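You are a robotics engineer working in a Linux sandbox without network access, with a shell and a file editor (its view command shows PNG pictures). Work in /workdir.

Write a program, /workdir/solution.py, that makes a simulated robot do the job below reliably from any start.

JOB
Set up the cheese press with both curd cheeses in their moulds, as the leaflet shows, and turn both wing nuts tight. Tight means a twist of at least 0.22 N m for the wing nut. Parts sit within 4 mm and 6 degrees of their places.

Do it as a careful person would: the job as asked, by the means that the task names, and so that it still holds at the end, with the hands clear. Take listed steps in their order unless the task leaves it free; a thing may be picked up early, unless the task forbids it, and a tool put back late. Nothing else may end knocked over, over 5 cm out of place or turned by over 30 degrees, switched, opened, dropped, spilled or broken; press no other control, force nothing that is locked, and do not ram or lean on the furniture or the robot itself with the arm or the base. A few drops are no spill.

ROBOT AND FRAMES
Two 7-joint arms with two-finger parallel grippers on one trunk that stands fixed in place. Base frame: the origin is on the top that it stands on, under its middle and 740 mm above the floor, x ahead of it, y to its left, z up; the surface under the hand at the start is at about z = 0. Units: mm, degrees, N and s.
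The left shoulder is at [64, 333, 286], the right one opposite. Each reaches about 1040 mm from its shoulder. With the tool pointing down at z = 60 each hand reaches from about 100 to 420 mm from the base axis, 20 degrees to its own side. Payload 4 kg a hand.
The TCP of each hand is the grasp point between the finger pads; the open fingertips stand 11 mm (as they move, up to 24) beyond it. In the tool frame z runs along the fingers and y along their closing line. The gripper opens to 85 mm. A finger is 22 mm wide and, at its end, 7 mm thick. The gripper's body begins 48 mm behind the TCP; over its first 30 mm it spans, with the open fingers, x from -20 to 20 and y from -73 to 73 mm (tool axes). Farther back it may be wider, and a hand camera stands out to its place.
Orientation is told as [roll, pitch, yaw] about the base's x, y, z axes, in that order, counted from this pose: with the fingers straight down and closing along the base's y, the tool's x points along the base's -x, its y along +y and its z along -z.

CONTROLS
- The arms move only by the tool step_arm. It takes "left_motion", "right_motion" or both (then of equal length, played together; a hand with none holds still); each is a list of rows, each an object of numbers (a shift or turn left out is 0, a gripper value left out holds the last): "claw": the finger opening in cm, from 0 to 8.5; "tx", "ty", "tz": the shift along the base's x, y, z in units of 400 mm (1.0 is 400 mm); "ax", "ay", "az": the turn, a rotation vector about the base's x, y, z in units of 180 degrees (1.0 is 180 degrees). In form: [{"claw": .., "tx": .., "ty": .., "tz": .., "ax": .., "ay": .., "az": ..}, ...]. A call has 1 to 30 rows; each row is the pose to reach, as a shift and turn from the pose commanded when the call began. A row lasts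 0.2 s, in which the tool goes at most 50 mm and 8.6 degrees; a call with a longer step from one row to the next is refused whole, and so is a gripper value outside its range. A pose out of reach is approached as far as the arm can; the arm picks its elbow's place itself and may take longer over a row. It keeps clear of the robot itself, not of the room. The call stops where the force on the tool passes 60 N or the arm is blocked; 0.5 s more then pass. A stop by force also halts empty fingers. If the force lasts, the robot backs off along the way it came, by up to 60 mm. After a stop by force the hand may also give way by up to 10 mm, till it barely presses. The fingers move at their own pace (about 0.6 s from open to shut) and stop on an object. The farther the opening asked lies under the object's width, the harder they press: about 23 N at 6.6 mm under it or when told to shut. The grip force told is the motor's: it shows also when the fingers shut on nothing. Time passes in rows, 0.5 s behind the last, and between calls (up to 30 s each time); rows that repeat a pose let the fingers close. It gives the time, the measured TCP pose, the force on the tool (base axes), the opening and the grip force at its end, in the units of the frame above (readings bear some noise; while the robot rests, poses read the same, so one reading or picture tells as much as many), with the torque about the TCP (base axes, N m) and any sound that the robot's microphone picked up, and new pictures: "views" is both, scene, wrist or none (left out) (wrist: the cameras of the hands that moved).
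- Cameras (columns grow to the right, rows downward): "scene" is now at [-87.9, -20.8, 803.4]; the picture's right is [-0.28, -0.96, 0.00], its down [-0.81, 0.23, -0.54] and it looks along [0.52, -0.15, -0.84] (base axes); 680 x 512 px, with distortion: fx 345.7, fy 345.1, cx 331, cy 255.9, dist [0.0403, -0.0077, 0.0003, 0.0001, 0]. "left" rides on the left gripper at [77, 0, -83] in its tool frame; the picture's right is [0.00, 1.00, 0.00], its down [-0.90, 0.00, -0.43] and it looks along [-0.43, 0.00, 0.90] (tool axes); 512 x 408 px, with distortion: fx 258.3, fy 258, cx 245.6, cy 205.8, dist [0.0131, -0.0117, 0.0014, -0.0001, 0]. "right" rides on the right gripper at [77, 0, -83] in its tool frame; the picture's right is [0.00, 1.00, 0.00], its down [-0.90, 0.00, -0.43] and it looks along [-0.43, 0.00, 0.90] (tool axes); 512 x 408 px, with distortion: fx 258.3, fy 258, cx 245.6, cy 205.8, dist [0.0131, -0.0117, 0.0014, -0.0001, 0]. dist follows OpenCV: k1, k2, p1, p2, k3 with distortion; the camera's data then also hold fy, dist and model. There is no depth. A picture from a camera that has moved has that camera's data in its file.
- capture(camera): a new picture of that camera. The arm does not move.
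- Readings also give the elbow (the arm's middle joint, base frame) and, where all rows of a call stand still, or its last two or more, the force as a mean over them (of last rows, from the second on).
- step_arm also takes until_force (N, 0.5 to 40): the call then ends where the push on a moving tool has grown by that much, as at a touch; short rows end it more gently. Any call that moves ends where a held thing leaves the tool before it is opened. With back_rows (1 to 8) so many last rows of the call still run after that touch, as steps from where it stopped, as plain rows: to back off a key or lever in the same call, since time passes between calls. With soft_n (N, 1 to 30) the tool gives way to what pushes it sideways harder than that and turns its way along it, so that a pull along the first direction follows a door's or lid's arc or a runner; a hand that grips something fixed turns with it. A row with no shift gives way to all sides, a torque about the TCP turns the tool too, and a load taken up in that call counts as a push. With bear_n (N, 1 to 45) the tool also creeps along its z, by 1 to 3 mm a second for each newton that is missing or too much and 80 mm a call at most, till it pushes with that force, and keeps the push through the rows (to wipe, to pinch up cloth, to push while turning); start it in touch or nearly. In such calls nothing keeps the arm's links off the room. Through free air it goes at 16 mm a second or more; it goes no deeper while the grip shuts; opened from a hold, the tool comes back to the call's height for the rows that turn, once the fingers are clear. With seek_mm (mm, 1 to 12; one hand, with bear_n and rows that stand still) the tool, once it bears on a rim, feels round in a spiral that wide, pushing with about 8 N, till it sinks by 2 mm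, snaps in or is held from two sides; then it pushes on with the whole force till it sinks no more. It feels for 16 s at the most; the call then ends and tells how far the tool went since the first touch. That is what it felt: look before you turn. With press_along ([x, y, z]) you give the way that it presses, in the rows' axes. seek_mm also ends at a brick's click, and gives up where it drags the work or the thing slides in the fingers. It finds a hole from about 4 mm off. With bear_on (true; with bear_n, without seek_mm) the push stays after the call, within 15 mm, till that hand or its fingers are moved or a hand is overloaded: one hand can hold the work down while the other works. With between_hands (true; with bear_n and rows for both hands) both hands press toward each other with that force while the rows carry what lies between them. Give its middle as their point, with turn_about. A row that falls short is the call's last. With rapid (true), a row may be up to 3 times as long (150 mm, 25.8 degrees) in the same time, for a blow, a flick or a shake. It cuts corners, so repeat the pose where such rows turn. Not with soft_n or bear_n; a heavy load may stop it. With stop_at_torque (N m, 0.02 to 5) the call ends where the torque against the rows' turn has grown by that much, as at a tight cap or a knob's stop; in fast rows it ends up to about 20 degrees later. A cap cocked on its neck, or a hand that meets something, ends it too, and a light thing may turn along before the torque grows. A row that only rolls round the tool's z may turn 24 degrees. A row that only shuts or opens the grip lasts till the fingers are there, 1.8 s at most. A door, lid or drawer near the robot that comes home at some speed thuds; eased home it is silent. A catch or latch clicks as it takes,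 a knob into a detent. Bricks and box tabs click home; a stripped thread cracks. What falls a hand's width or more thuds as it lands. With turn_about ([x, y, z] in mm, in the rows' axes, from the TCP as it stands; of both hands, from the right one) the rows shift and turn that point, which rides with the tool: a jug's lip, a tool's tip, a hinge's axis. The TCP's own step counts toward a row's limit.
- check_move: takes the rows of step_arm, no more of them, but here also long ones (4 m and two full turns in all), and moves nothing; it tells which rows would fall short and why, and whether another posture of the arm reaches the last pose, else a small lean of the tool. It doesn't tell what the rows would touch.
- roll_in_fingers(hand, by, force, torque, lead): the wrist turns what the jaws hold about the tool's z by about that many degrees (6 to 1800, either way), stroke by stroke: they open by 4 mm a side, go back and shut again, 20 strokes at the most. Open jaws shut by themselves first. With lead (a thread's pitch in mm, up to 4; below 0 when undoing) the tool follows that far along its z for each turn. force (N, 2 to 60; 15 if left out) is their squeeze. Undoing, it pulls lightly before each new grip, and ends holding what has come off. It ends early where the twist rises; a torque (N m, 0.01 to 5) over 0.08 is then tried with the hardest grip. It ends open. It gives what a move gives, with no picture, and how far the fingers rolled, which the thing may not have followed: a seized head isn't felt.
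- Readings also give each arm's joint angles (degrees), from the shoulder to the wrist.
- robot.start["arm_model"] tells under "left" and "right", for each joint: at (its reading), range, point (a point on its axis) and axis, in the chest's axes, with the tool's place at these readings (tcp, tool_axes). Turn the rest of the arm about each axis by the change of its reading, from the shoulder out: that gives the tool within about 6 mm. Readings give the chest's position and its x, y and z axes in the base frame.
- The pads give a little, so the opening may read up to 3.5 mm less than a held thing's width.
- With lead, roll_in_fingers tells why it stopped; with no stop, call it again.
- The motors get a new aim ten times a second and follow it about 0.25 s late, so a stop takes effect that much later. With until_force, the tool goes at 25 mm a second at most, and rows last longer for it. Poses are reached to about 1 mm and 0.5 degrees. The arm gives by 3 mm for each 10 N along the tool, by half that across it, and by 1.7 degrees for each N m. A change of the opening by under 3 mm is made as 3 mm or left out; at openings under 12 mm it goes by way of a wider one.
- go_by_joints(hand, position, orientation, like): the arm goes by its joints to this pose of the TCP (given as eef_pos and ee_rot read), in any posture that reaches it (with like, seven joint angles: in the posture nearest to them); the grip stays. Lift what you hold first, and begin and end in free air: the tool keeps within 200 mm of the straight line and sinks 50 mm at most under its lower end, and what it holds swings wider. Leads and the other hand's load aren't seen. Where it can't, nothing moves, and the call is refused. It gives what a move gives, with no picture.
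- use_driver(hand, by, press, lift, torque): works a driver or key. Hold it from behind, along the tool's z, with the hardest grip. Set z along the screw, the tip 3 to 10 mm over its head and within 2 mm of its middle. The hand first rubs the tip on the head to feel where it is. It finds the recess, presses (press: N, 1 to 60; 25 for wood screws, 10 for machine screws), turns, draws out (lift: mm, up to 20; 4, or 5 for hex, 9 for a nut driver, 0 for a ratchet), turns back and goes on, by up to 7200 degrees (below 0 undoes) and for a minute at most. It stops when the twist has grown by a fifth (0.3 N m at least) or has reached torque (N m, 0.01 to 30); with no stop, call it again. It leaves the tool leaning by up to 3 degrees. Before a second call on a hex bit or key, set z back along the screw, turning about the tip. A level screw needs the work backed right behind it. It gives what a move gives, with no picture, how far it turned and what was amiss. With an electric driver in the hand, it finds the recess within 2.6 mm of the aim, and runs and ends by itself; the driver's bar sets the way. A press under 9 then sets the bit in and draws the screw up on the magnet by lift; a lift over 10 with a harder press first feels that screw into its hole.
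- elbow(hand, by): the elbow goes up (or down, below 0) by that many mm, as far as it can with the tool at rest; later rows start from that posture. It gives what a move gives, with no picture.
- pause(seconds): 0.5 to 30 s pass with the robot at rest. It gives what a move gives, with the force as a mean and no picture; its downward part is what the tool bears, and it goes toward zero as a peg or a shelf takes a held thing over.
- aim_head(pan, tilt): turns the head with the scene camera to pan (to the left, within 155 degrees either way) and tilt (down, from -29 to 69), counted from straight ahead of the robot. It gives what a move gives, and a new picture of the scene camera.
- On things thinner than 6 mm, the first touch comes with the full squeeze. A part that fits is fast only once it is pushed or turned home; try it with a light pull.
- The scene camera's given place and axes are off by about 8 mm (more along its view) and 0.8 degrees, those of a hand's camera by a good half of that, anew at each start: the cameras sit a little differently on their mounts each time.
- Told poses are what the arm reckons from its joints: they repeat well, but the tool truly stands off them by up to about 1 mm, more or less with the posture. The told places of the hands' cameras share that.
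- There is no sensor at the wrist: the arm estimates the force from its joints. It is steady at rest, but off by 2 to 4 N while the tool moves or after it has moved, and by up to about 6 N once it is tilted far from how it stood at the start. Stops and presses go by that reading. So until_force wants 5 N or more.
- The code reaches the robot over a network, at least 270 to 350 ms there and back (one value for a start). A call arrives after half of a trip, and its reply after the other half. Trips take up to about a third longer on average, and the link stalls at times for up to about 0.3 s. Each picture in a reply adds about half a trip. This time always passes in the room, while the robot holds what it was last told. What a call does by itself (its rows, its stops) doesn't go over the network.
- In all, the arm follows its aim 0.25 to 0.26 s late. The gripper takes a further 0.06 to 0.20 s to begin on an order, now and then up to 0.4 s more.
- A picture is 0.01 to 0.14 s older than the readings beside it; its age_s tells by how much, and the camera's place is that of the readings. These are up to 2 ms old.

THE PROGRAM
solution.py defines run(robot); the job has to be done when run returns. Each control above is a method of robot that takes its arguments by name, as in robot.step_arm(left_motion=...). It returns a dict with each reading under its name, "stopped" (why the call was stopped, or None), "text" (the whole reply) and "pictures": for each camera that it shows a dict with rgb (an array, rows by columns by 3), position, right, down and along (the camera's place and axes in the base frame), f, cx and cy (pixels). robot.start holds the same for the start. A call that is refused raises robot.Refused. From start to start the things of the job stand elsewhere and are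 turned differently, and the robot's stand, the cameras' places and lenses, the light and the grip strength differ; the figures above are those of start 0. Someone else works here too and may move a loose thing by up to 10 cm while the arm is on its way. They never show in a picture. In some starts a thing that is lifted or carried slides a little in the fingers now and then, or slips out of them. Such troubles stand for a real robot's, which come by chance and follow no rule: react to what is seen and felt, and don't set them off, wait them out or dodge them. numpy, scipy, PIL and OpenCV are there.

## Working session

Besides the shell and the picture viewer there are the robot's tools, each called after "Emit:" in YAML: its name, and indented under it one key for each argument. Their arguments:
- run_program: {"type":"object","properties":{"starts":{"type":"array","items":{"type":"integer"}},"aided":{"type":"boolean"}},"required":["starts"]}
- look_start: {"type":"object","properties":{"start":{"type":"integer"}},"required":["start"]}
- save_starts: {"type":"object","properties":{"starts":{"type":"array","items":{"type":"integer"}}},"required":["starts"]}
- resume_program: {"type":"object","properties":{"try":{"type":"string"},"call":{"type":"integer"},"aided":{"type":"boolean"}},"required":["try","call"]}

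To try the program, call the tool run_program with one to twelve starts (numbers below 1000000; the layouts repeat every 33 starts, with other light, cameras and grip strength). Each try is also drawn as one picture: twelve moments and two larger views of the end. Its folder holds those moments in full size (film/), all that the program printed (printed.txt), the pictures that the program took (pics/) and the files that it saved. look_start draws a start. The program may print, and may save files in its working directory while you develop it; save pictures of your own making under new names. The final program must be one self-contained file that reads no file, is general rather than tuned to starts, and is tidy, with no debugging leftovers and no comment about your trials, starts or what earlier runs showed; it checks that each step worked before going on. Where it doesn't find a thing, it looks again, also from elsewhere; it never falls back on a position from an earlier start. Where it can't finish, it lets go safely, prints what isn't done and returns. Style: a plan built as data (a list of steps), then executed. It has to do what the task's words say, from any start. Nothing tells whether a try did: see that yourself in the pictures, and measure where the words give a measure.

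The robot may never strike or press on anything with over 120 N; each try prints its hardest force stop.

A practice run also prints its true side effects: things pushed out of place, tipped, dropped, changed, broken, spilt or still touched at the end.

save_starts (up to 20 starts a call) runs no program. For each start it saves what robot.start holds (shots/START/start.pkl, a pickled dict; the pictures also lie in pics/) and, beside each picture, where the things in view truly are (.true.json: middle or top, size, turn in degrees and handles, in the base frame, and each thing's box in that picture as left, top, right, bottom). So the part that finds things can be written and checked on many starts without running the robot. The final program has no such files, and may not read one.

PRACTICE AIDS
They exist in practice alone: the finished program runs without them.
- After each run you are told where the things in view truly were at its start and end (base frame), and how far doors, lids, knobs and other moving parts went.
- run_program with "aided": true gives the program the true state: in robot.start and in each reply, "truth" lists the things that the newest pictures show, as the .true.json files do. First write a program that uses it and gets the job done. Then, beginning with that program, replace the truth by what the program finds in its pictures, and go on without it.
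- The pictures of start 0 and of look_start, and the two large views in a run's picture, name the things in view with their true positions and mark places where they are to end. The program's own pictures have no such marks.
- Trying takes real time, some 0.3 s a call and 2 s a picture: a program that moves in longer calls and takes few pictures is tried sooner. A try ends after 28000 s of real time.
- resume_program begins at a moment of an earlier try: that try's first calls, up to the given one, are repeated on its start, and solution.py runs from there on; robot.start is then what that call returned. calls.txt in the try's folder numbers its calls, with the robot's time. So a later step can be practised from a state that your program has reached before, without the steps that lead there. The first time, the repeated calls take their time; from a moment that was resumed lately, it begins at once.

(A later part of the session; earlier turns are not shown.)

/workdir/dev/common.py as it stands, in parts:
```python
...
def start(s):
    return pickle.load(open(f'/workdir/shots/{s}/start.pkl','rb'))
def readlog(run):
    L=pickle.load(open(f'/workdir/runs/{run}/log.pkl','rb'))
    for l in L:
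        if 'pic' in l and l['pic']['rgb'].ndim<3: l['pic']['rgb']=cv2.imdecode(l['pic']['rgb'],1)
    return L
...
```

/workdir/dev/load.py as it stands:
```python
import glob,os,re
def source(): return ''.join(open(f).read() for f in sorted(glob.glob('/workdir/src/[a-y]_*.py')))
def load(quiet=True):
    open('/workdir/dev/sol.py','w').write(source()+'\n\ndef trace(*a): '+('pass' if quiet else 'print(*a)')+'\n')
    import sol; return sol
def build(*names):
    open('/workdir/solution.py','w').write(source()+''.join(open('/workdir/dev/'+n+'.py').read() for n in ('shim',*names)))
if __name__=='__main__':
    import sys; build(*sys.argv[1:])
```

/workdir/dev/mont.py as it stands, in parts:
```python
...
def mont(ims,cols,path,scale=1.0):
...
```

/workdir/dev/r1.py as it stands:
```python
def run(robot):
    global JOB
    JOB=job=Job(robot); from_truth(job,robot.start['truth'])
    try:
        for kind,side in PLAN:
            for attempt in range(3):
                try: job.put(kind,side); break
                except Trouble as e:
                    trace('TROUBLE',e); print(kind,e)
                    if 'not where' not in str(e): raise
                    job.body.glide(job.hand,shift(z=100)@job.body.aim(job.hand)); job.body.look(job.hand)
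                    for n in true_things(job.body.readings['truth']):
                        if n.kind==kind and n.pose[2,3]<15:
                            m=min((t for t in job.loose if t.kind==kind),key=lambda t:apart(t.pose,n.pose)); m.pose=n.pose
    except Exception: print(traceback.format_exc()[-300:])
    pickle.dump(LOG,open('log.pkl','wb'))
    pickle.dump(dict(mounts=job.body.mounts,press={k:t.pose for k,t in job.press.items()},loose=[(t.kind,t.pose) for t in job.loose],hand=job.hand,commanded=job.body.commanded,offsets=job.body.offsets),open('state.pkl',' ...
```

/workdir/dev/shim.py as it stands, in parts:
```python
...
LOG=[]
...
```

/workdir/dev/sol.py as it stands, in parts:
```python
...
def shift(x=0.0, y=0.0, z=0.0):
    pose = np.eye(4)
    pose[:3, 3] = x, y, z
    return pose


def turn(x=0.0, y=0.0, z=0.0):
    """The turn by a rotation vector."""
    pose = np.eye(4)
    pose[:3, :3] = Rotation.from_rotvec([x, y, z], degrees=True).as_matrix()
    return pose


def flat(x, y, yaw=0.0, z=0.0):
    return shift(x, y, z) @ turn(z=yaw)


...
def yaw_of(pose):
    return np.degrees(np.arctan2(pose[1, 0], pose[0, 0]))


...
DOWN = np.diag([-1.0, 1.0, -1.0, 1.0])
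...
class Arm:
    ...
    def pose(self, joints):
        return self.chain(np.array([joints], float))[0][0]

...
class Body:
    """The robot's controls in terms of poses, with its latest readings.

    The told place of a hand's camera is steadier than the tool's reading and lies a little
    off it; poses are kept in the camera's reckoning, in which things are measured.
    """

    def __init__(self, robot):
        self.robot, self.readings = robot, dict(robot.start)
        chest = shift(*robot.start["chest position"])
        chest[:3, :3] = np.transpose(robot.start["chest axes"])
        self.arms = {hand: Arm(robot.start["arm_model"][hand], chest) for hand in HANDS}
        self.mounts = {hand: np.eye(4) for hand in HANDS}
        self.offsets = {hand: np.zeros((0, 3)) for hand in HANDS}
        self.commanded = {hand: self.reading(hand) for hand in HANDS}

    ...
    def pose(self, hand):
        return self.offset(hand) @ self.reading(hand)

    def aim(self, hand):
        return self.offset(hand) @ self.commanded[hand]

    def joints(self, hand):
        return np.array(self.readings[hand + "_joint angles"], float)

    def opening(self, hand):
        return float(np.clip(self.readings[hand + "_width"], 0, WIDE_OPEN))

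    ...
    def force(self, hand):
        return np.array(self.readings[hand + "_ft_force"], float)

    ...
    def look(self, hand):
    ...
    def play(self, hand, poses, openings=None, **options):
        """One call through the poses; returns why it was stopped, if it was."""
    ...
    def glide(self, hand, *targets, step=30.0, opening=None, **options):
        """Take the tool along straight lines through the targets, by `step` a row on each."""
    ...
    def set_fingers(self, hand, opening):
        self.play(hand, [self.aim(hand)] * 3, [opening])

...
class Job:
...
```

```bash
cd /workdir; for s in 27 21 12; do echo == $s; grep -E "PUT|TROUBLE|inserted|closed|lifted|carried|seated" runs/009_start$s/trace.txt | sed 's/stopped in row/row/; s/  */ /g' | cut -c1-120; done; tail -22 runs/009_start27/trace.txt; tail -3 runs/009_start27/calls.txt | cut -c1-400
```

```text
== 27
0 PUT tray 0 left 2.76 0.00
41 TROUBLE the tray is not where it was
43 PUT tray 0 left 2.51 0.00
53 closed 2.90 15.50 [ 0.7 -0.4 0.6]
56 lifted 2.90 15.60 [ 0.2 -0.1 -3.6]
63 carried 3.10 15.80
70 inserted tray row 19 (l [ 0.17 -0.17 0.3 0.1 0.08 0.01] [ 0.2 -0.7 2.1]
76 seated tray 0.75 [ 0.44 0.16 -0.41 -0.03 0.08 -0.01]
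78 PUT mould -1 left 1.18 0.00
91 closed 59.50 19.20 [-0.2 -1. 2.3]
94 lifted 59.50 19.20 [ 0.6 0.2 -3.2]
100 carried 59.50 19.20
108 inserted mould row 19 (l [ 0.4 -0.56 -0.08 0.1 -0.26 0.04] [ 0.2 0.8 -0.2]
112 seated mould 0.76 [ 0.4 -0.3 -0.41 0.13 -0.02 -0. ]
114 PUT mould 1 right 2.51 0.00
168 closed 60.00 19.10 [-0.3 -0.3 0.3]
171 lifted 59.50 18.50 [-0.7 -2.1 -0.1]
173 TROUBLE the right arm was stopped: stopped (right hand): the held thing left the tool; the commanded pose is now the
== 21
0 PUT tray 0 right 2.94 0.00
48 closed 2.80 18.10 [-0.3 -0.3 -0.1]
51 lifted 2.80 17.20 [ 0.4 1. -3.3]
58 carried 2.80 17.50
66 inserted tray row 18 (r [ 0.17 0.56 1.81 0.04 -0.12 -0.01] [ 0.2 -1.2 2.2]
71 seated tray 0.75 [ 0.21 0.46 0.31 -0.06 -0.03 0.03]
73 PUT mould -1 right 1.23 0.00
84 closed 59.60 21.60 [ 0. -0.1 0. ]
87 lifted 59.60 21.00 [-0.8 -0.5 -2.4]
94 carried 59.60 21.20
101 inserted mould row 18 (r [ 0.23 -0.03 0.61 0.09 -0.27 -0.12] [-0.3 -0.7 1.6]
107 seated mould 0.74 [ 0.74 0.06 0.33 -0.09 -0.05 0. ]
109 PUT mould 1 right 1.49 0.00
120 closed 59.60 20.60 [ 0.1 0. -0.1]
122 lifted 59.60 21.20 [ 0.4 -0.1 -2.7]
129 carried 59.60 20.90
137 inserted mould row 19 (r [ 0.06 -0.26 0.3 0.17 -0.12 -0.11] [ 0.3 -0.2 0.1]
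142 seated mould 0.75 [ 0.43 -0.12 0.01 0.01 -0.29 -0. ]
144 PUT cheese -1 right 1.13 0.00
158 closed 48.40 0.10 [ 0.3 -0.3 -0.4]
160 lifted 48.40 0.00 [ 0.3 -1.9 -0.3]
178 carried 48.40 0.10
185 inserted cheese None [-0.23 -0.25 0.24 0.18 -0.07 -0.15] [-0.1 0.9 1.4]
190 seated cheese 0.52 [ 1.69 -0.53 0.26 -0.01 -0.02 -0. ]
192 PUT cheese 1 right 1.76 0.00
203 closed 50.40 4.20 [0. 0.2 0.1]
206 lifted 50.40 4.10 [-2.5 0.5 -2.3]
212 carried 50.40 4.10
219 inserted cheese None [-0.14 -0.07 -0.14 -0.04 -0.01 0.14] [-1. 0.6 1. ]
224 seated cheese 0.87 [ 0.36 0.55 1.51 0.1 0.19 -0. ]
226 PUT follower -1 right 0.83 0.00
236 closed 27.60 20.90 [0.1 0.3 0. ]
239 lifted 27.60 21.00 [ 1. -0.3 -2.5]
244 carried 27.60 21.00
251 inserted follower None [-0.11 0.06 -4.24 0.08 0.06 -0.01] [ 1.6 -0.1 -0.4]
256 seated follower 0.53 [ 1.44 -1.15 -0.05 0.02 0.01 0. ]
258 PUT follower 1 left 1.75 0.00
309 closed 27.60 20.80 [ 0.2 -0.1 0.1]
312 lifted 27.60 21.20 [ 1.5 -0.5 -0.7]
318 carried 27.60 21.30
326 inserted follower None [ 0.32 -0.74 0.53 -0.1 -0.2 -0.17] [-0.7 -0.5 6.2]
331 seated follower 0.64 [-0.04 -0.42 1. 0.05 -0.2 -0. ]
333 PUT wooden bar 0 left 2.76 15.00
344 closed 34.00 21.80 [ 0.3 0.6 -0.2]
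347 lifted 34.00 22.10 [ 0.8 0.9 -1.5]
355 carried 34.00 21.60
365 inserted wooden bar None [ 0.92 -0.67 -0.63 0.08 0.18 0.17] [0.5 0.2 5.5]
373 seated wooden bar 0.61 [-0.85 -0.39 0.6 -0.19 0.13 0.6 ]
374 PUT spring -1 right 3.06 0.00
394 closed 20.40 22.00 [-0.2 -0.6 -0.8]
397 lifted 20.40 21.80 [-0.9 -0.8 -1.9]
401 carried 20.40 21.60
410 inserted spring None [-0.18 0.24 -4.6 0.16 0.1 0.16] [1.1 0.6 0.6]
416 seated spring 0.40 [ 0.87 -0.07 0. 0.01 0.02 0. ]
418 PUT spring 1 right 2.85 0.00
429 closed 20.40 21.80 [-0.2 0.1 0.1]
432 lifted 20.40 20.60 [ 0.6 -1.1 -0.9]
437 carried 20.40 20.80
446 inserted spring row 28 (r [-0.35 -0.37 0.21 0.04 0.11 -0.1 ] [-1. -0.2 1.4]
452 seated spring 0.34 [ 0.85 -0.06 -0.07 -0.01 0.04 -0. ]
453 PUT red bar 0 right 1.16 0.00
464 closed 28.00 21.70 [-0.1 0.9 -0.3]
467 lifted 28.00 22.20 [ 0.3 0.6 -5.1]
472 carried 28.00 21.90
480 inserted red bar row 21 (r [0.16 0.33 2.46 0.02 0.16 0.16] [-1.9 -0.6 0.2]
486 seated red bar 0.68 [-0.18 -0.44 0.33 -0.22 0.11 0.69]
487 PUT wing nut -1 left 2.67 0.00
507 closed 18.00 21.60 [0.2 0. 0.4]
510 lifted 18.00 22.40 [ 0.6 -0.7 -0.3]
513 carried 18.00 21.70
519 inserted wing nut None [-0.08 0.05 -6.67 -0.05 0.12 0.11] [-1.2 0.1 2.2]
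519 TROUBLE nut on the post
== 12
0 PUT tray 0 left 3.53 0.00
50 closed 2.60 35.40 [ 1.9 -0.7 -1.2]
53 lifted 2.60 35.30 [ 1.3 -0.5 -3.5]
61 carried 2.60 35.40
69 inserted tray row 19 (l [-0.02 -0.22 -0.81 0. -0.04 0.14] [-1.5 1. 1.6]
74 seated tray 0.76 [-0.14 0.08 0.02 0.2 0.3 0.08]
77 PUT mould -1 left 1.15 0.00
87 closed 59.10 18.60 [-0.5 0.1 0.3]
90 lifted 59.10 19.20 [ 0.9 0.2 -1.7]
98 carried 59.10 18.70
106 inserted mould row 19 (l [ 0.01 -0.47 0.06 0.13 0.06 -0.02] [-0.9 -0.2 0.3]
111 seated mould 0.72 [ 0.43 -0.02 -0.31 0.1 0.07 -0. ]
113 PUT mould 1 left 1.19 0.00
124 closed 60.10 20.30 [-0.2 -0.3 0.2]
127 lifted 60.10 19.20 [ 1.1 -0.2 -2.4]
134 carried 59.70 18.60
142 inserted mould None [ 0.17 -0.41 -0.07 -0.16 -0.36 0.1 ] [-0.8 0. 5.5]
147 seated mould 0.71 [ 0.37 -0.11 -0.11 0.08 -0.01 -0. ]
150 PUT cheese -1 right 1.76 0.00
200 TROUBLE the cheese is not where it was
202 PUT cheese -1 right 1.47 0.00
222 closed 50.20 5.00 [-0.6 0.4 0.1]
224 lifted 50.20 5.00 [ 0.1 0.5 -3.1]
231 carried 50.20 5.80
239 inserted cheese None [-0.28 0.26 -0. -0.11 -0.01 -0.17] [ 0.4 0.2 -0.8]
244 seated cheese 0.59 [ 0.24 -0.89 -0.01 0.05 0.02 0. ]
246 PUT cheese 1 right 1.39 0.00
259 closed 50.80 7.40 [ 0.4 0.5 -0.4]
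261 lifted 50.80 6.70 [ 0.6 -0.3 -2.8]
269 carried 50.80 7.30
277 inserted cheese None [ 0.04 0.04 -0.26 -0.28 0.13 -0.08] [ 0.3 0.1 -0.1]
282 seated cheese 0.55 [-0.78 0.07 0.04 -0.04 -0.05 0. ]
284 PUT follower -1 left 1.80 0.00
303 closed 28.10 19.80 [0.5 0.1 0.2]
306 lifted 28.10 19.80 [ 0.7 0.7 -1.7]
312 carried 28.10 19.30
320 inserted follower row 19 (l [-0.17 -0.34 0.68 -0.24 0.01 -0.2 ] [-1.6 0.3 2.3]
326 seated follower 0.78 [ 0.63 -1.19 0.97 -0.04 0.07 0. ]
328 PUT follower 1 left 1.03 0.00
340 closed 27.70 18.50 [ 0.1 -0.1 0.1]
342 lifted 27.70 18.90 [-1. 1.7 -3. ]
349 carried 27.70 17.80
357 inserted follower None [-0.83 -0.94 -0.52 -0.31 0.07 0.1 ] [-2. 0.1 6.2]
363 seated follower 0.75 [ 0.26 0.4 1.47 -0.18 0.17 -0. ]
364 PUT wooden bar 0 right 4.29 0.00
386 closed 34.00 39.70 [-0.8 -0.3 0.2]
388 lifted 34.00 39.80 [ 1.4 -0.7 -2.3]
394 carried 34.00 40.00
400 inserted wooden bar row 14 (r [-0.49 0.63 60.54 -0.04 0.29 0.18] [-0.5 -0.3 0. ]
400 TROUBLE the wooden bar jams
130 picture 21
135 look right [ 0.43 -0.29  0.07 -0.03  0.16  0.21] [-0.1   0.41 -0.47]
135 picture 22
141 look right [-0.14  0.4   0.72 -0.02 -0.01 -0.06] [-0.36  0.51 -0.21]
141 picture 23
147 look right [ 0.21  0.35  0.01  0.18  0.06 -0.03] [ 0.12  0.84 -0.54]
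147 picture 24
147 calibrated right [ 1.84 -0.03 -9.6  -0.1   0.18  0.11] [0.79 0.79 0.74 0.8 ]
161 look right [ 0.43  0.47  0.28 -0.11  0.18 -0.1 ] [ 0.24  0.84 -0.28]
161 picture 25
161 sight mould 0.77 [-0.66 -0.01  0.01  0.    0.   -0.  ]
163 look right [ 0.14  0.24 -0.3  -0.1   0.15 -0.12] [ 0.09  0.03 -0.53]
163 picture 26
163 sight mould 0.76 [ 0.21  0.1  -0.13  0.    0.    0.  ]
166 down None [-0.23  0.27  0.6  -0.03  0.1  -0.1 ]
168 closed 60.00 19.10 [-0.3 -0.3  0.3]
168 look right [-0.36  0.74  0.59 -0.14  0.15 -0.11] [-0.01  0.99 -0.35]
168 picture 27
168   truly held [-0.64 -1.02 28.35] 0 -30.00
168 held mould 0.68 [-0.01 -0.06  0.06 -0.2  -0.09  0.  ]
171 lifted 59.50 18.50 [-0.7 -2.1 -0.1]
173 TROUBLE the right arm was stopped: stopped (right hand): the held thing left the tool; the commanded pose is now the measured one
73 168.5 s capture
74 171.0 s step_arm
75 173.1 s go_by_joints
```

```bash
cd /workdir; awk '$1>=144 && $1<=160' runs/009_start21/trace.txt | grep -v look; cd dev; cat > t1.py <<'E'
from common import *; from mont import *
L=readlog('009_start21')
for t in L[-1]['truth']: print(t['name'],t['centre'],t['foot_top_z'],t['tilt'],t['size'],{k:v for k,v in t.items() if k not in('name','centre','foot_top_z','tilt','size','box','yaw')})
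M=readlog('009_start12')
for t in M[-1]['truth']:
    if t['centre'][2]>30: print(t['name'],t['centre'],t['foot_top_z'],t['tilt'],t['size'])
for i in range(24,30): print(i,[(t['centre'],t['tilt']) for t in L[i]['truth'] if t['name']=='curd cheese'])
print(len(L))
idx=[25,26,27,21,23,35,36,37,50,51,52,55,56,57,58,69,70,73,74,75]
mont([L[i]['pic']['rgb'] for i in idx if i<len(L)],5,'../v/a.png',0.75)
E
python3 t1.py
```

```text
144 PUT cheese -1 right 1.13 0.00
148 picture 25
148 sight cheese 0.72 [  1.89   0.64   6.91  -1.16   4.05 136.95]
153 picture 26
153 sight cheese 0.75 [  1.57  -0.43   0.28 -28.06   6.2  177.05]
156 down None [   9.21    1.82   25.24   23.06   -5.07 -144.93]
158 closed 48.40 0.10 [ 0.3 -0.3 -0.4]
158 picture 27
158   truly held [-1.57  5.69 54.67] 0 -167.00
158 held cheese 0.40 [ 0.9   0.06 -0.23 -0.04 -3.06  0.  ]
160 lifted 48.40 0.00 [ 0.3 -1.9 -0.3]
cheese press base [376.0, -134.0, 80.0] [0.0, 161.0] 0 [270.0, 140.0, 161.0] {}
whey tray [376.0, -134.0, 33.0] [24.0, 42.0] 0 [164.0, 88.0, 18.0] {}
wooden press bar [376.0, -135.0, 99.0] [81.0, 118.0] 5 [244.0, 34.0, 16.0] {}
red top bar [376.0, -134.0, 137.0] [121.0, 154.0] 5 [244.0, 28.0, 12.0] {}
cheese mould [337.0, -131.0, 52.0] [28.0, 76.0] 0 [60.0, 60.0, 48.0] {}
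curd cheese [338.0, -131.0, 49.0] [32.0, 66.0] 0 [51.0, 51.0, 34.0] {}
wooden follower [336.0, -132.0, 80.0] [66.0, 94.0] 0 [52.0, 52.0, 28.0] {}
press spring [276.0, -126.0, 128.0] [115.0, 141.0] 5 [21.0, 20.0, 24.0] {}
cheese mould [418.0, -137.0, 52.0] [28.0, 76.0] 0 [60.0, 60.0, 48.0] {}
curd cheese [649.0, -434.0, 17.0] [0.0, 34.0] 0 [51.0, 51.0, 34.0] {}
wooden follower [418.0, -136.0, 46.0] [32.0, 60.0] 0 [52.0, 52.0, 28.0] {}
press spring [476.0, -143.0, 111.0] [98.0, 124.0] 5 [21.0, 20.0, 24.0] {}
wing nut [468.0, 264.0, 9.0] [0.0, 18.0] 0 [46.0, 18.0, 18.0] {}
wing nut [477.0, -144.0, 178.0] [168.0, 189.0] 3 [46.0, 18.0, 18.0] {}
cheese press leaflet [749.0, -74.0, 133.0] [0.0, 265.0] 0 [420.0, 193.0, 265.0] {}
curd board [400.0, -365.0, 5.0] [0.0, 10.0] 0 [170.0, 80.0, 10.0] {}
cheese press base [342.0, -89.0, 80.0] [0.0, 161.0] 0 [270.0, 140.0, 161.0]
whey tray [343.0, -89.0, 33.0] [24.0, 42.0] 0 [164.0, 88.0, 18.0]
wooden press bar [344.0, -89.0, 179.0] [158.0, 199.0] 6 [244.0, 34.0, 16.0]
cheese mould [305.0, -94.0, 52.0] [28.0, 76.0] 0 [60.0, 60.0, 48.0]
curd cheese [306.0, -93.0, 49.0] [32.0, 66.0] 0 [51.0, 51.0, 34.0]
wooden follower [384.0, -84.0, 80.0] [66.0, 94.0] 0 [52.0, 52.0, 28.0]
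cheese mould [383.0, -83.0, 52.0] [28.0, 76.0] 0 [60.0, 60.0, 48.0]
curd cheese [382.0, -82.0, 49.0] [32.0, 66.0] 0 [51.0, 51.0, 34.0]
wooden follower [306.0, -93.0, 80.0] [66.0, 94.0] 0 [52.0, 52.0, 28.0]
cheese press leaflet [750.0, -87.0, 133.0] [0.0, 265.0] 0 [420.0, 193.0, 265.0]
24 [([415.0, -432.0, 27.0], 0), ([649.0, -434.0, 17.0], 0)]
25 [([415.0, -432.0, 27.0], 0), ([649.0, -434.0, 17.0], 0)]
26 [([415.0, -432.0, 27.0], 0), ([649.0, -434.0, 17.0], 0)]
27 [([415.0, -432.0, 27.0], 0), ([649.0, -434.0, 17.0], 0)]
28 [([415.0, -432.0, 27.0], 0), ([649.0, -434.0, 17.0], 0)]
29 [([415.0, -432.0, 27.0], 0), ([649.0, -434.0, 17.0], 0)]
86
```

View /workdir/v/a.png

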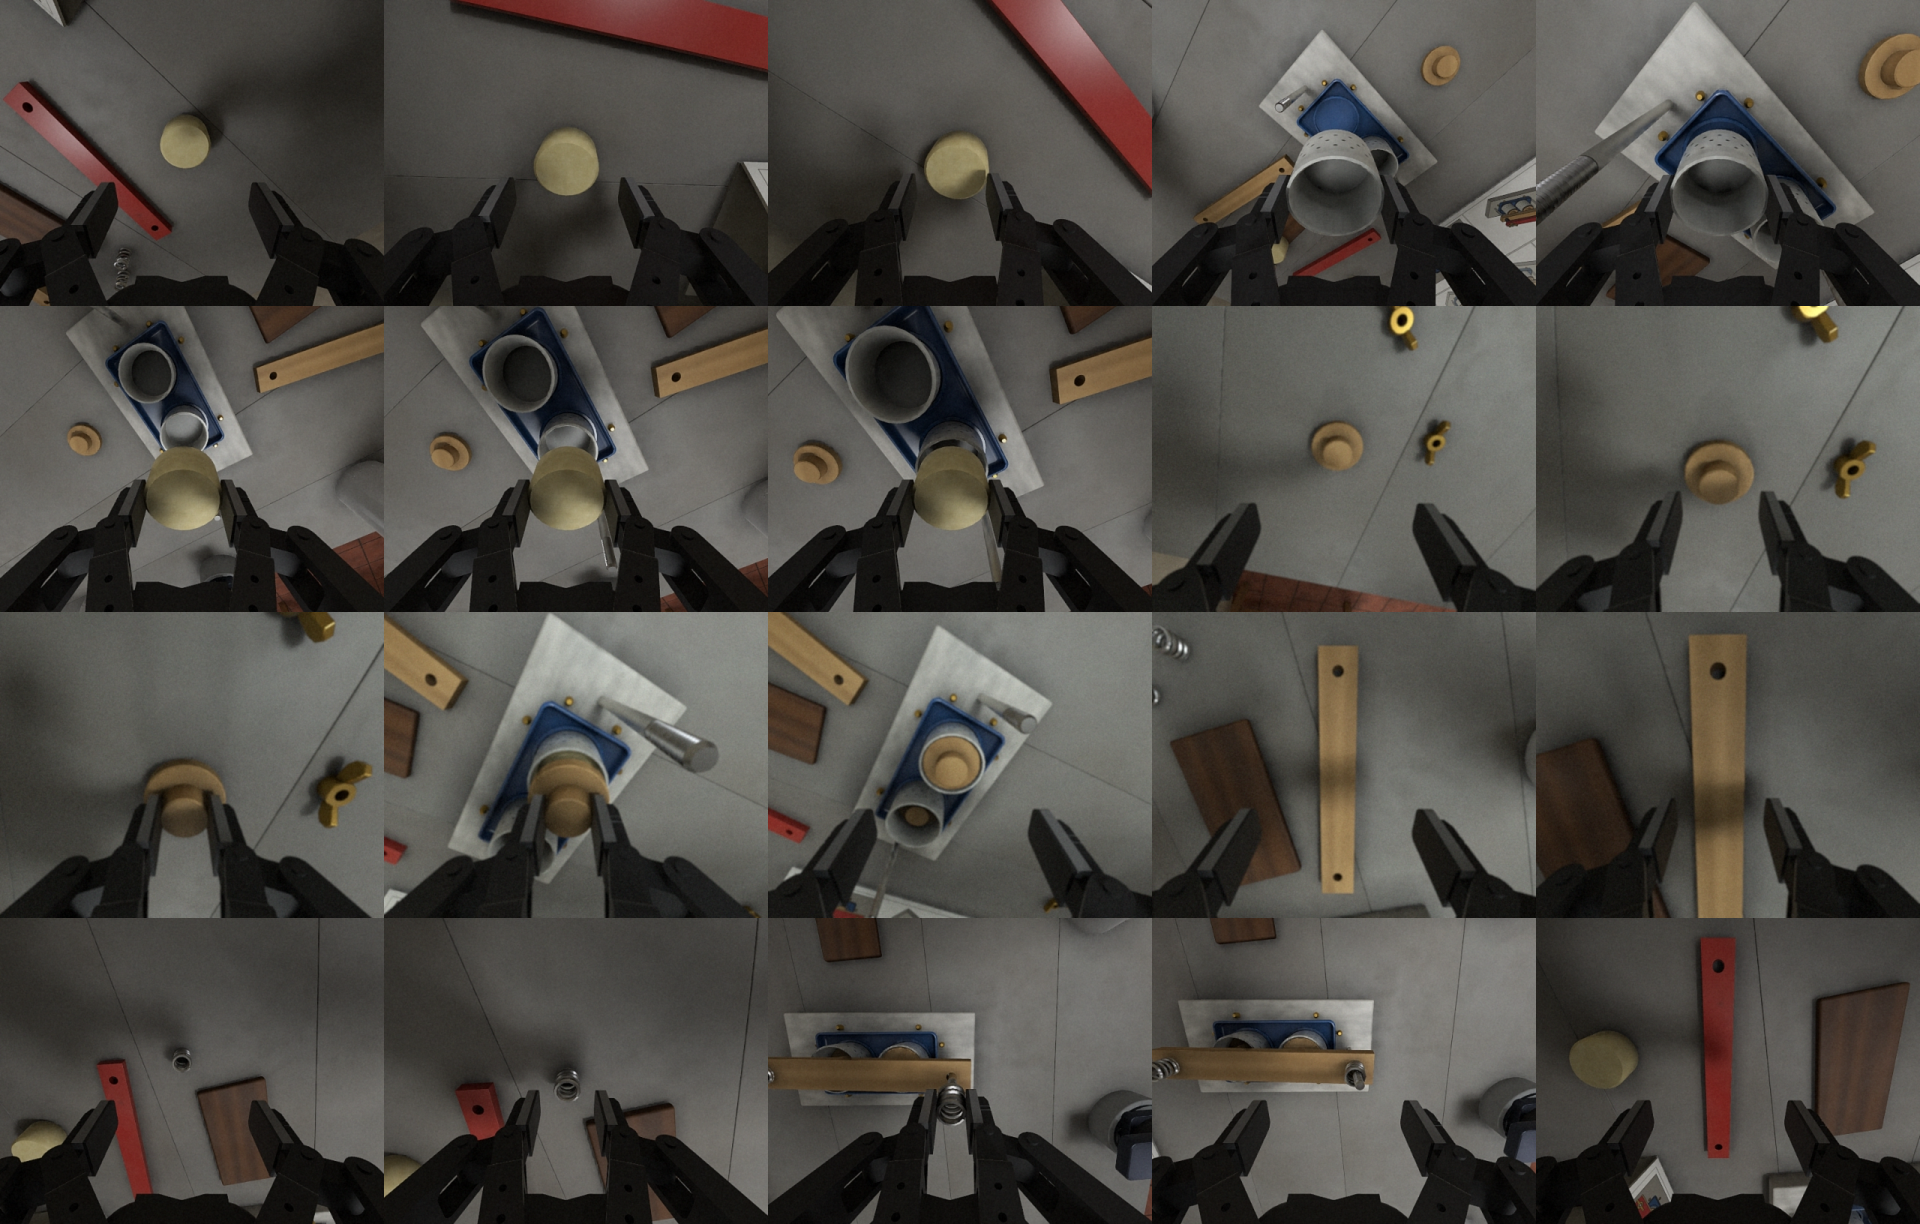

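```bash
cd /workdir; awk '$1>=386' runs/009_start12/trace.txt | grep -v -E "look|picture"; echo;  awk '$1>=344 && $1<=366 || $1>=464 && $1<=481 || $1>=500' runs/009_start21/trace.txt | grep -v -E "look|picture"; cd dev; cat > t1.py <<'E'
from common import *; from mont import *
L=readlog('009_start21');M=readlog('009_start12')
mont([l['pic']['rgb'] for l in M[-3:]+L[-9:]],4,'../v/a.png',0.95)
E
python3 t1.py
```

```text
386 closed 34.00 39.70 [-0.8 -0.3  0.2]
386   truly held [-12.88  -0.44  18.07] 0 -93.00
386 held wooden bar 0.42 [ 2.21 -0.22 -0.08 -0.01 -6.38  0.22]
388 lifted 34.00 39.80 [ 1.4 -0.7 -2.3]
394   truly held [-12.85   1.13  18.53] 6 7.00
394 carried 34.00 40.00
394 held wooden bar 0.29 [-1.05 -0.32  1.81  0.01  0.28 -0.06]
394 press 0.50 [343.74 -90.69  -0.01] -174.30
396   truly held [-13.2    0.38  17.8 ] 6 7.00
396 held wooden bar 0.32 [-1.09 -0.01 -0.58  0.03 -0.32 -0.08]
400 inserted wooden bar stopped in row 14 (r [-0.49  0.63 60.54 -0.04  0.29  0.18] [-0.5 -0.3  0. ]
400 TROUBLE the wooden bar jams

344 closed 34.00 21.80 [ 0.3  0.6 -0.2]
344   truly held [-17.82  -0.59  15.78] 0 -106.00
344 held wooden bar 0.69 [ 0.07  0.65  0.38 -0.03  0.12  0.04]
347 lifted 34.00 22.10 [ 0.8  0.9 -1.5]
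355   truly held [-17.78  -0.19  16.1 ] 0 -5.00
355 carried 34.00 21.60
355 held wooden bar 0.56 [ 0.19 -0.03  0.43 -0.01 -0.    0.  ]
355 press 0.66 [ 374.64 -134.02    0.07] 175.05
357   truly held [-17.8    0.34  15.84] 0 -4.00
357 held wooden bar 0.58 [-0.19 -0.01  0.23  0.01  0.42  0.04]
365 inserted wooden bar None [ 0.92 -0.67 -0.63  0.08  0.18  0.17] [0.5 0.2 5.5]
464 closed 28.00 21.70 [-0.1  0.9 -0.3]
464   truly held [-14.56   0.94  19.83] 0 -101.00
464 held red bar 0.76 [ 0.24  0.11 -0.17 -0.   -0.05 -0.36]
467 lifted 28.00 22.20 [ 0.3  0.6 -5.1]
472   truly held [-15.06   1.4   19.59] 0 -5.00
472 carried 28.00 21.90
472 held red bar 0.79 [ 0.06 -0.07 -0.16  0.02  0.39  0.07]
472 press 0.68 [ 376.64 -133.2     0.26] 175.31
474   truly held [-14.84   0.81  19.84] 0 -4.00
474 held red bar 0.77 [-0.17  0.08 -0.45 -0.01 -0.56 -0.07]
480 inserted red bar stopped in row 21 (r [0.16 0.33 2.46 0.02 0.16 0.16] [-1.9 -0.6  0.2]
500 sight wing nut 0.62 [-0.75  0.25 -0.    0.   -0.   -0.52]
502 sight wing nut 0.56 [-0.05 -0.37  0.02  0.   -0.   -1.17]
505 down None [ 0.06  0.11 -0.19 -0.    0.   -0.01]
507 closed 18.00 21.60 [0.2 0.  0.4]
507   truly held [ 0.54 -0.55 17.61] 0 139.00
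507 held wing nut 0.49 [-0.23  0.61 -0.06  0.35  0.08 -0.1 ]
510 lifted 18.00 22.40 [ 0.6 -0.7 -0.3]
513   truly held [-0.11 -0.89 17.64] 0 72.00
513 carried 18.00 21.70
513 held wing nut 0.39 [ 0.08  0.07  0.29  0.04  3.01 -0.55]
513 press 0.81 [ 375.05 -133.22    0.13] 174.88
515   truly held [ 0.62 -0.06 17.73] 3 71.00
515 held wing nut 0.42 [-0.2  -0.1   0.25  0.13 -0.3  -0.09]
519 inserted wing nut None [-0.08  0.05 -6.67 -0.05  0.12  0.11] [-1.2  0.1  2.2]
519 TROUBLE nut on the post
```

View /workdir/v/a.png

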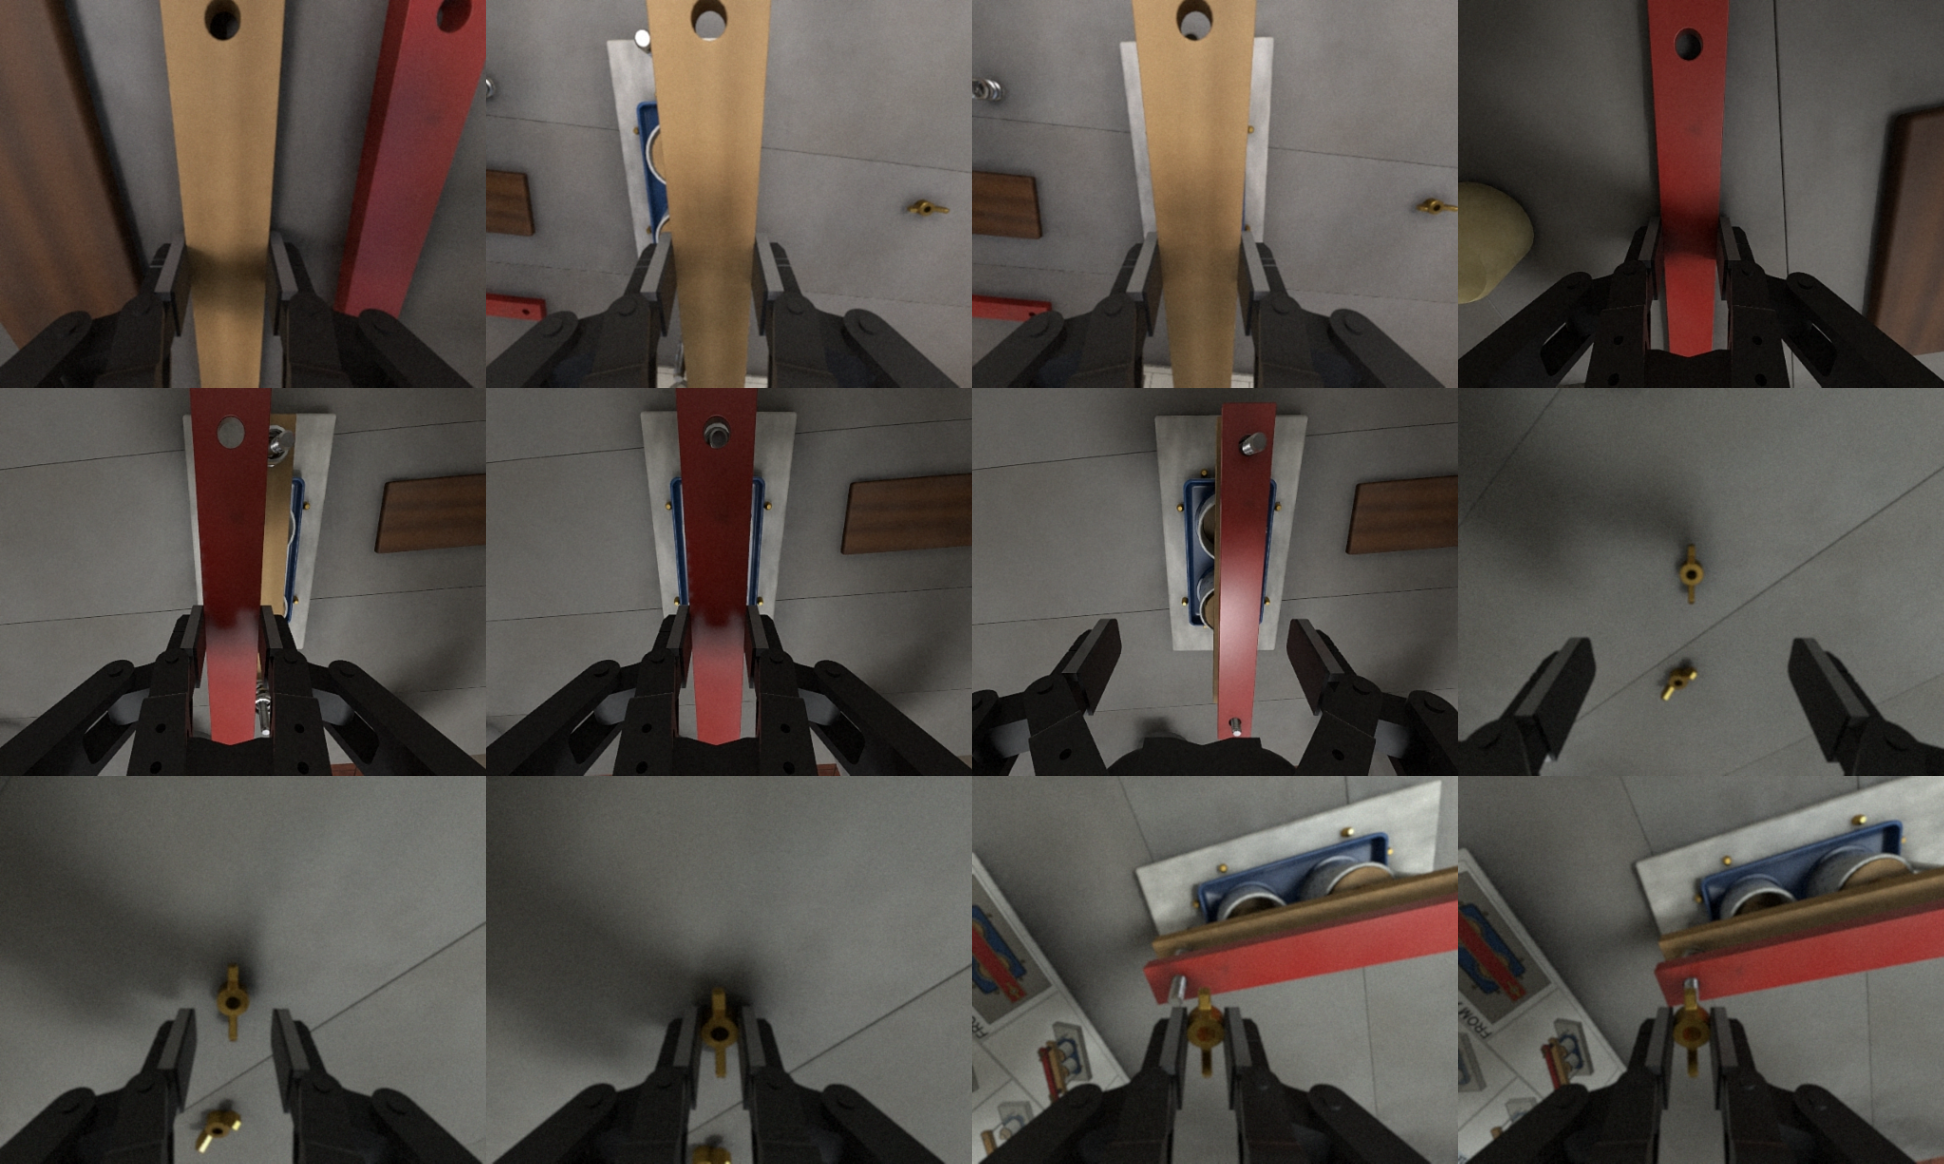

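```bash
cd /workdir; tail -4 runs/009_start21/calls.txt; cd dev; python3 - <<'E'
from common import *
st=start(21); open('r2.py','w').write('''
EXTRA='''+repr({k:st[k] for k in ('arm_model',)})+'''
def run(robot):
    global JOB
    print([k for k in robot.start if 'left' not in k and 'right' not in k])
    robot.start.update(EXTRA)
    JOB=job=Job(robot); B=job.body; h='left'
    def show(tag,st=None,look=False):
        n=None
        if look:
            B.look(h); n=[(t['centre'],t['yaw'],t['tilt']) for t in B.readings['truth'] if t['name']=='wing nut' and t['centre'][2]>50]
        print(tag,st and st[:70],B.pose(h)[:3,3],round(B.joints(h)[6]),B.opening(h),B.force(h),B.readings[h+'_moment'],n,[l for l in B.readings['text'].split('\\\\n') if 'sound' in l or 'hear' in l])
    show('start',look=True)
    p=B.aim(h); tip=p@shift(z=20); p=flat(*tip[:2,3],yaw_of(p@DOWN),tip[2,3]+20)@DOWN
    show('level',B.glide(h,p,step=2))
    show('down',B.glide(h,shift(z=-12)@p,step=1,until_force=7),True)
    for k in range(7):
        n=min(8,int((abs(B.joints(h)[6]-B.arms[h].signs[6]*170))//22.5)) if k==0 else 8
        p=B.aim(h)
        show('turn',B.play(h,[p@turn(z=22.5*(i+1)) for i in range(8)],bear_n=4) if k<4 else B.play(h,[p@turn(z=22.5*(i+1)) for i in range(8)],stop_at_torque=0.2),True)
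        B.set_fingers(h,62); p=B.aim(h)
        show('back',B.play(h,[p@turn(z=-22.5*(i+1)) for i in range(8)]),k<2)
        B.set_fingers(h,0); show('shut')
    pickle.dump(LOG,open('log.pkl','wb'))
''')
L=readlog('009_start21'); print(L[-1]['readings']['left_joint angles'], st['arm_model']['left']['axis'][6])
E
python3 load.py r2
```

```text
247 513.6 s capture
248 515.1 s step_arm
249 515.4 s capture
250 518.8 s step_arm
[50.3, 51.7, 1.5, 46.0, 1.3, 84.2, 61.3] [0.0003, -0.0004, -1.0]
```

```bash
cd /workdir; wc -l src/*.py dev/*.py
```

```text
   189 src/a_geometry.py
   123 src/b_parts.py
   181 src/c_vision.py
   151 src/d_arm.py
   218 src/e_motion.py
   313 src/g_job.py
    40 dev/ba0.py
    35 dev/cal.py
    33 dev/cam0.py
    25 dev/col.py
    58 dev/collect.py
    24 dev/common.py
    88 dev/dims.py
    14 dev/drift.py
    21 dev/ev.py
    23 dev/explore_lib.py
    49 dev/kin0.py
     9 dev/load.py
     9 dev/mont.py
    19 dev/plan.py
    17 dev/r1.py
    24 dev/r2.py
    29 dev/servo.py
    23 dev/shim.py
  1178 dev/sol.py
     3 dev/t1.py
  2896 total
```

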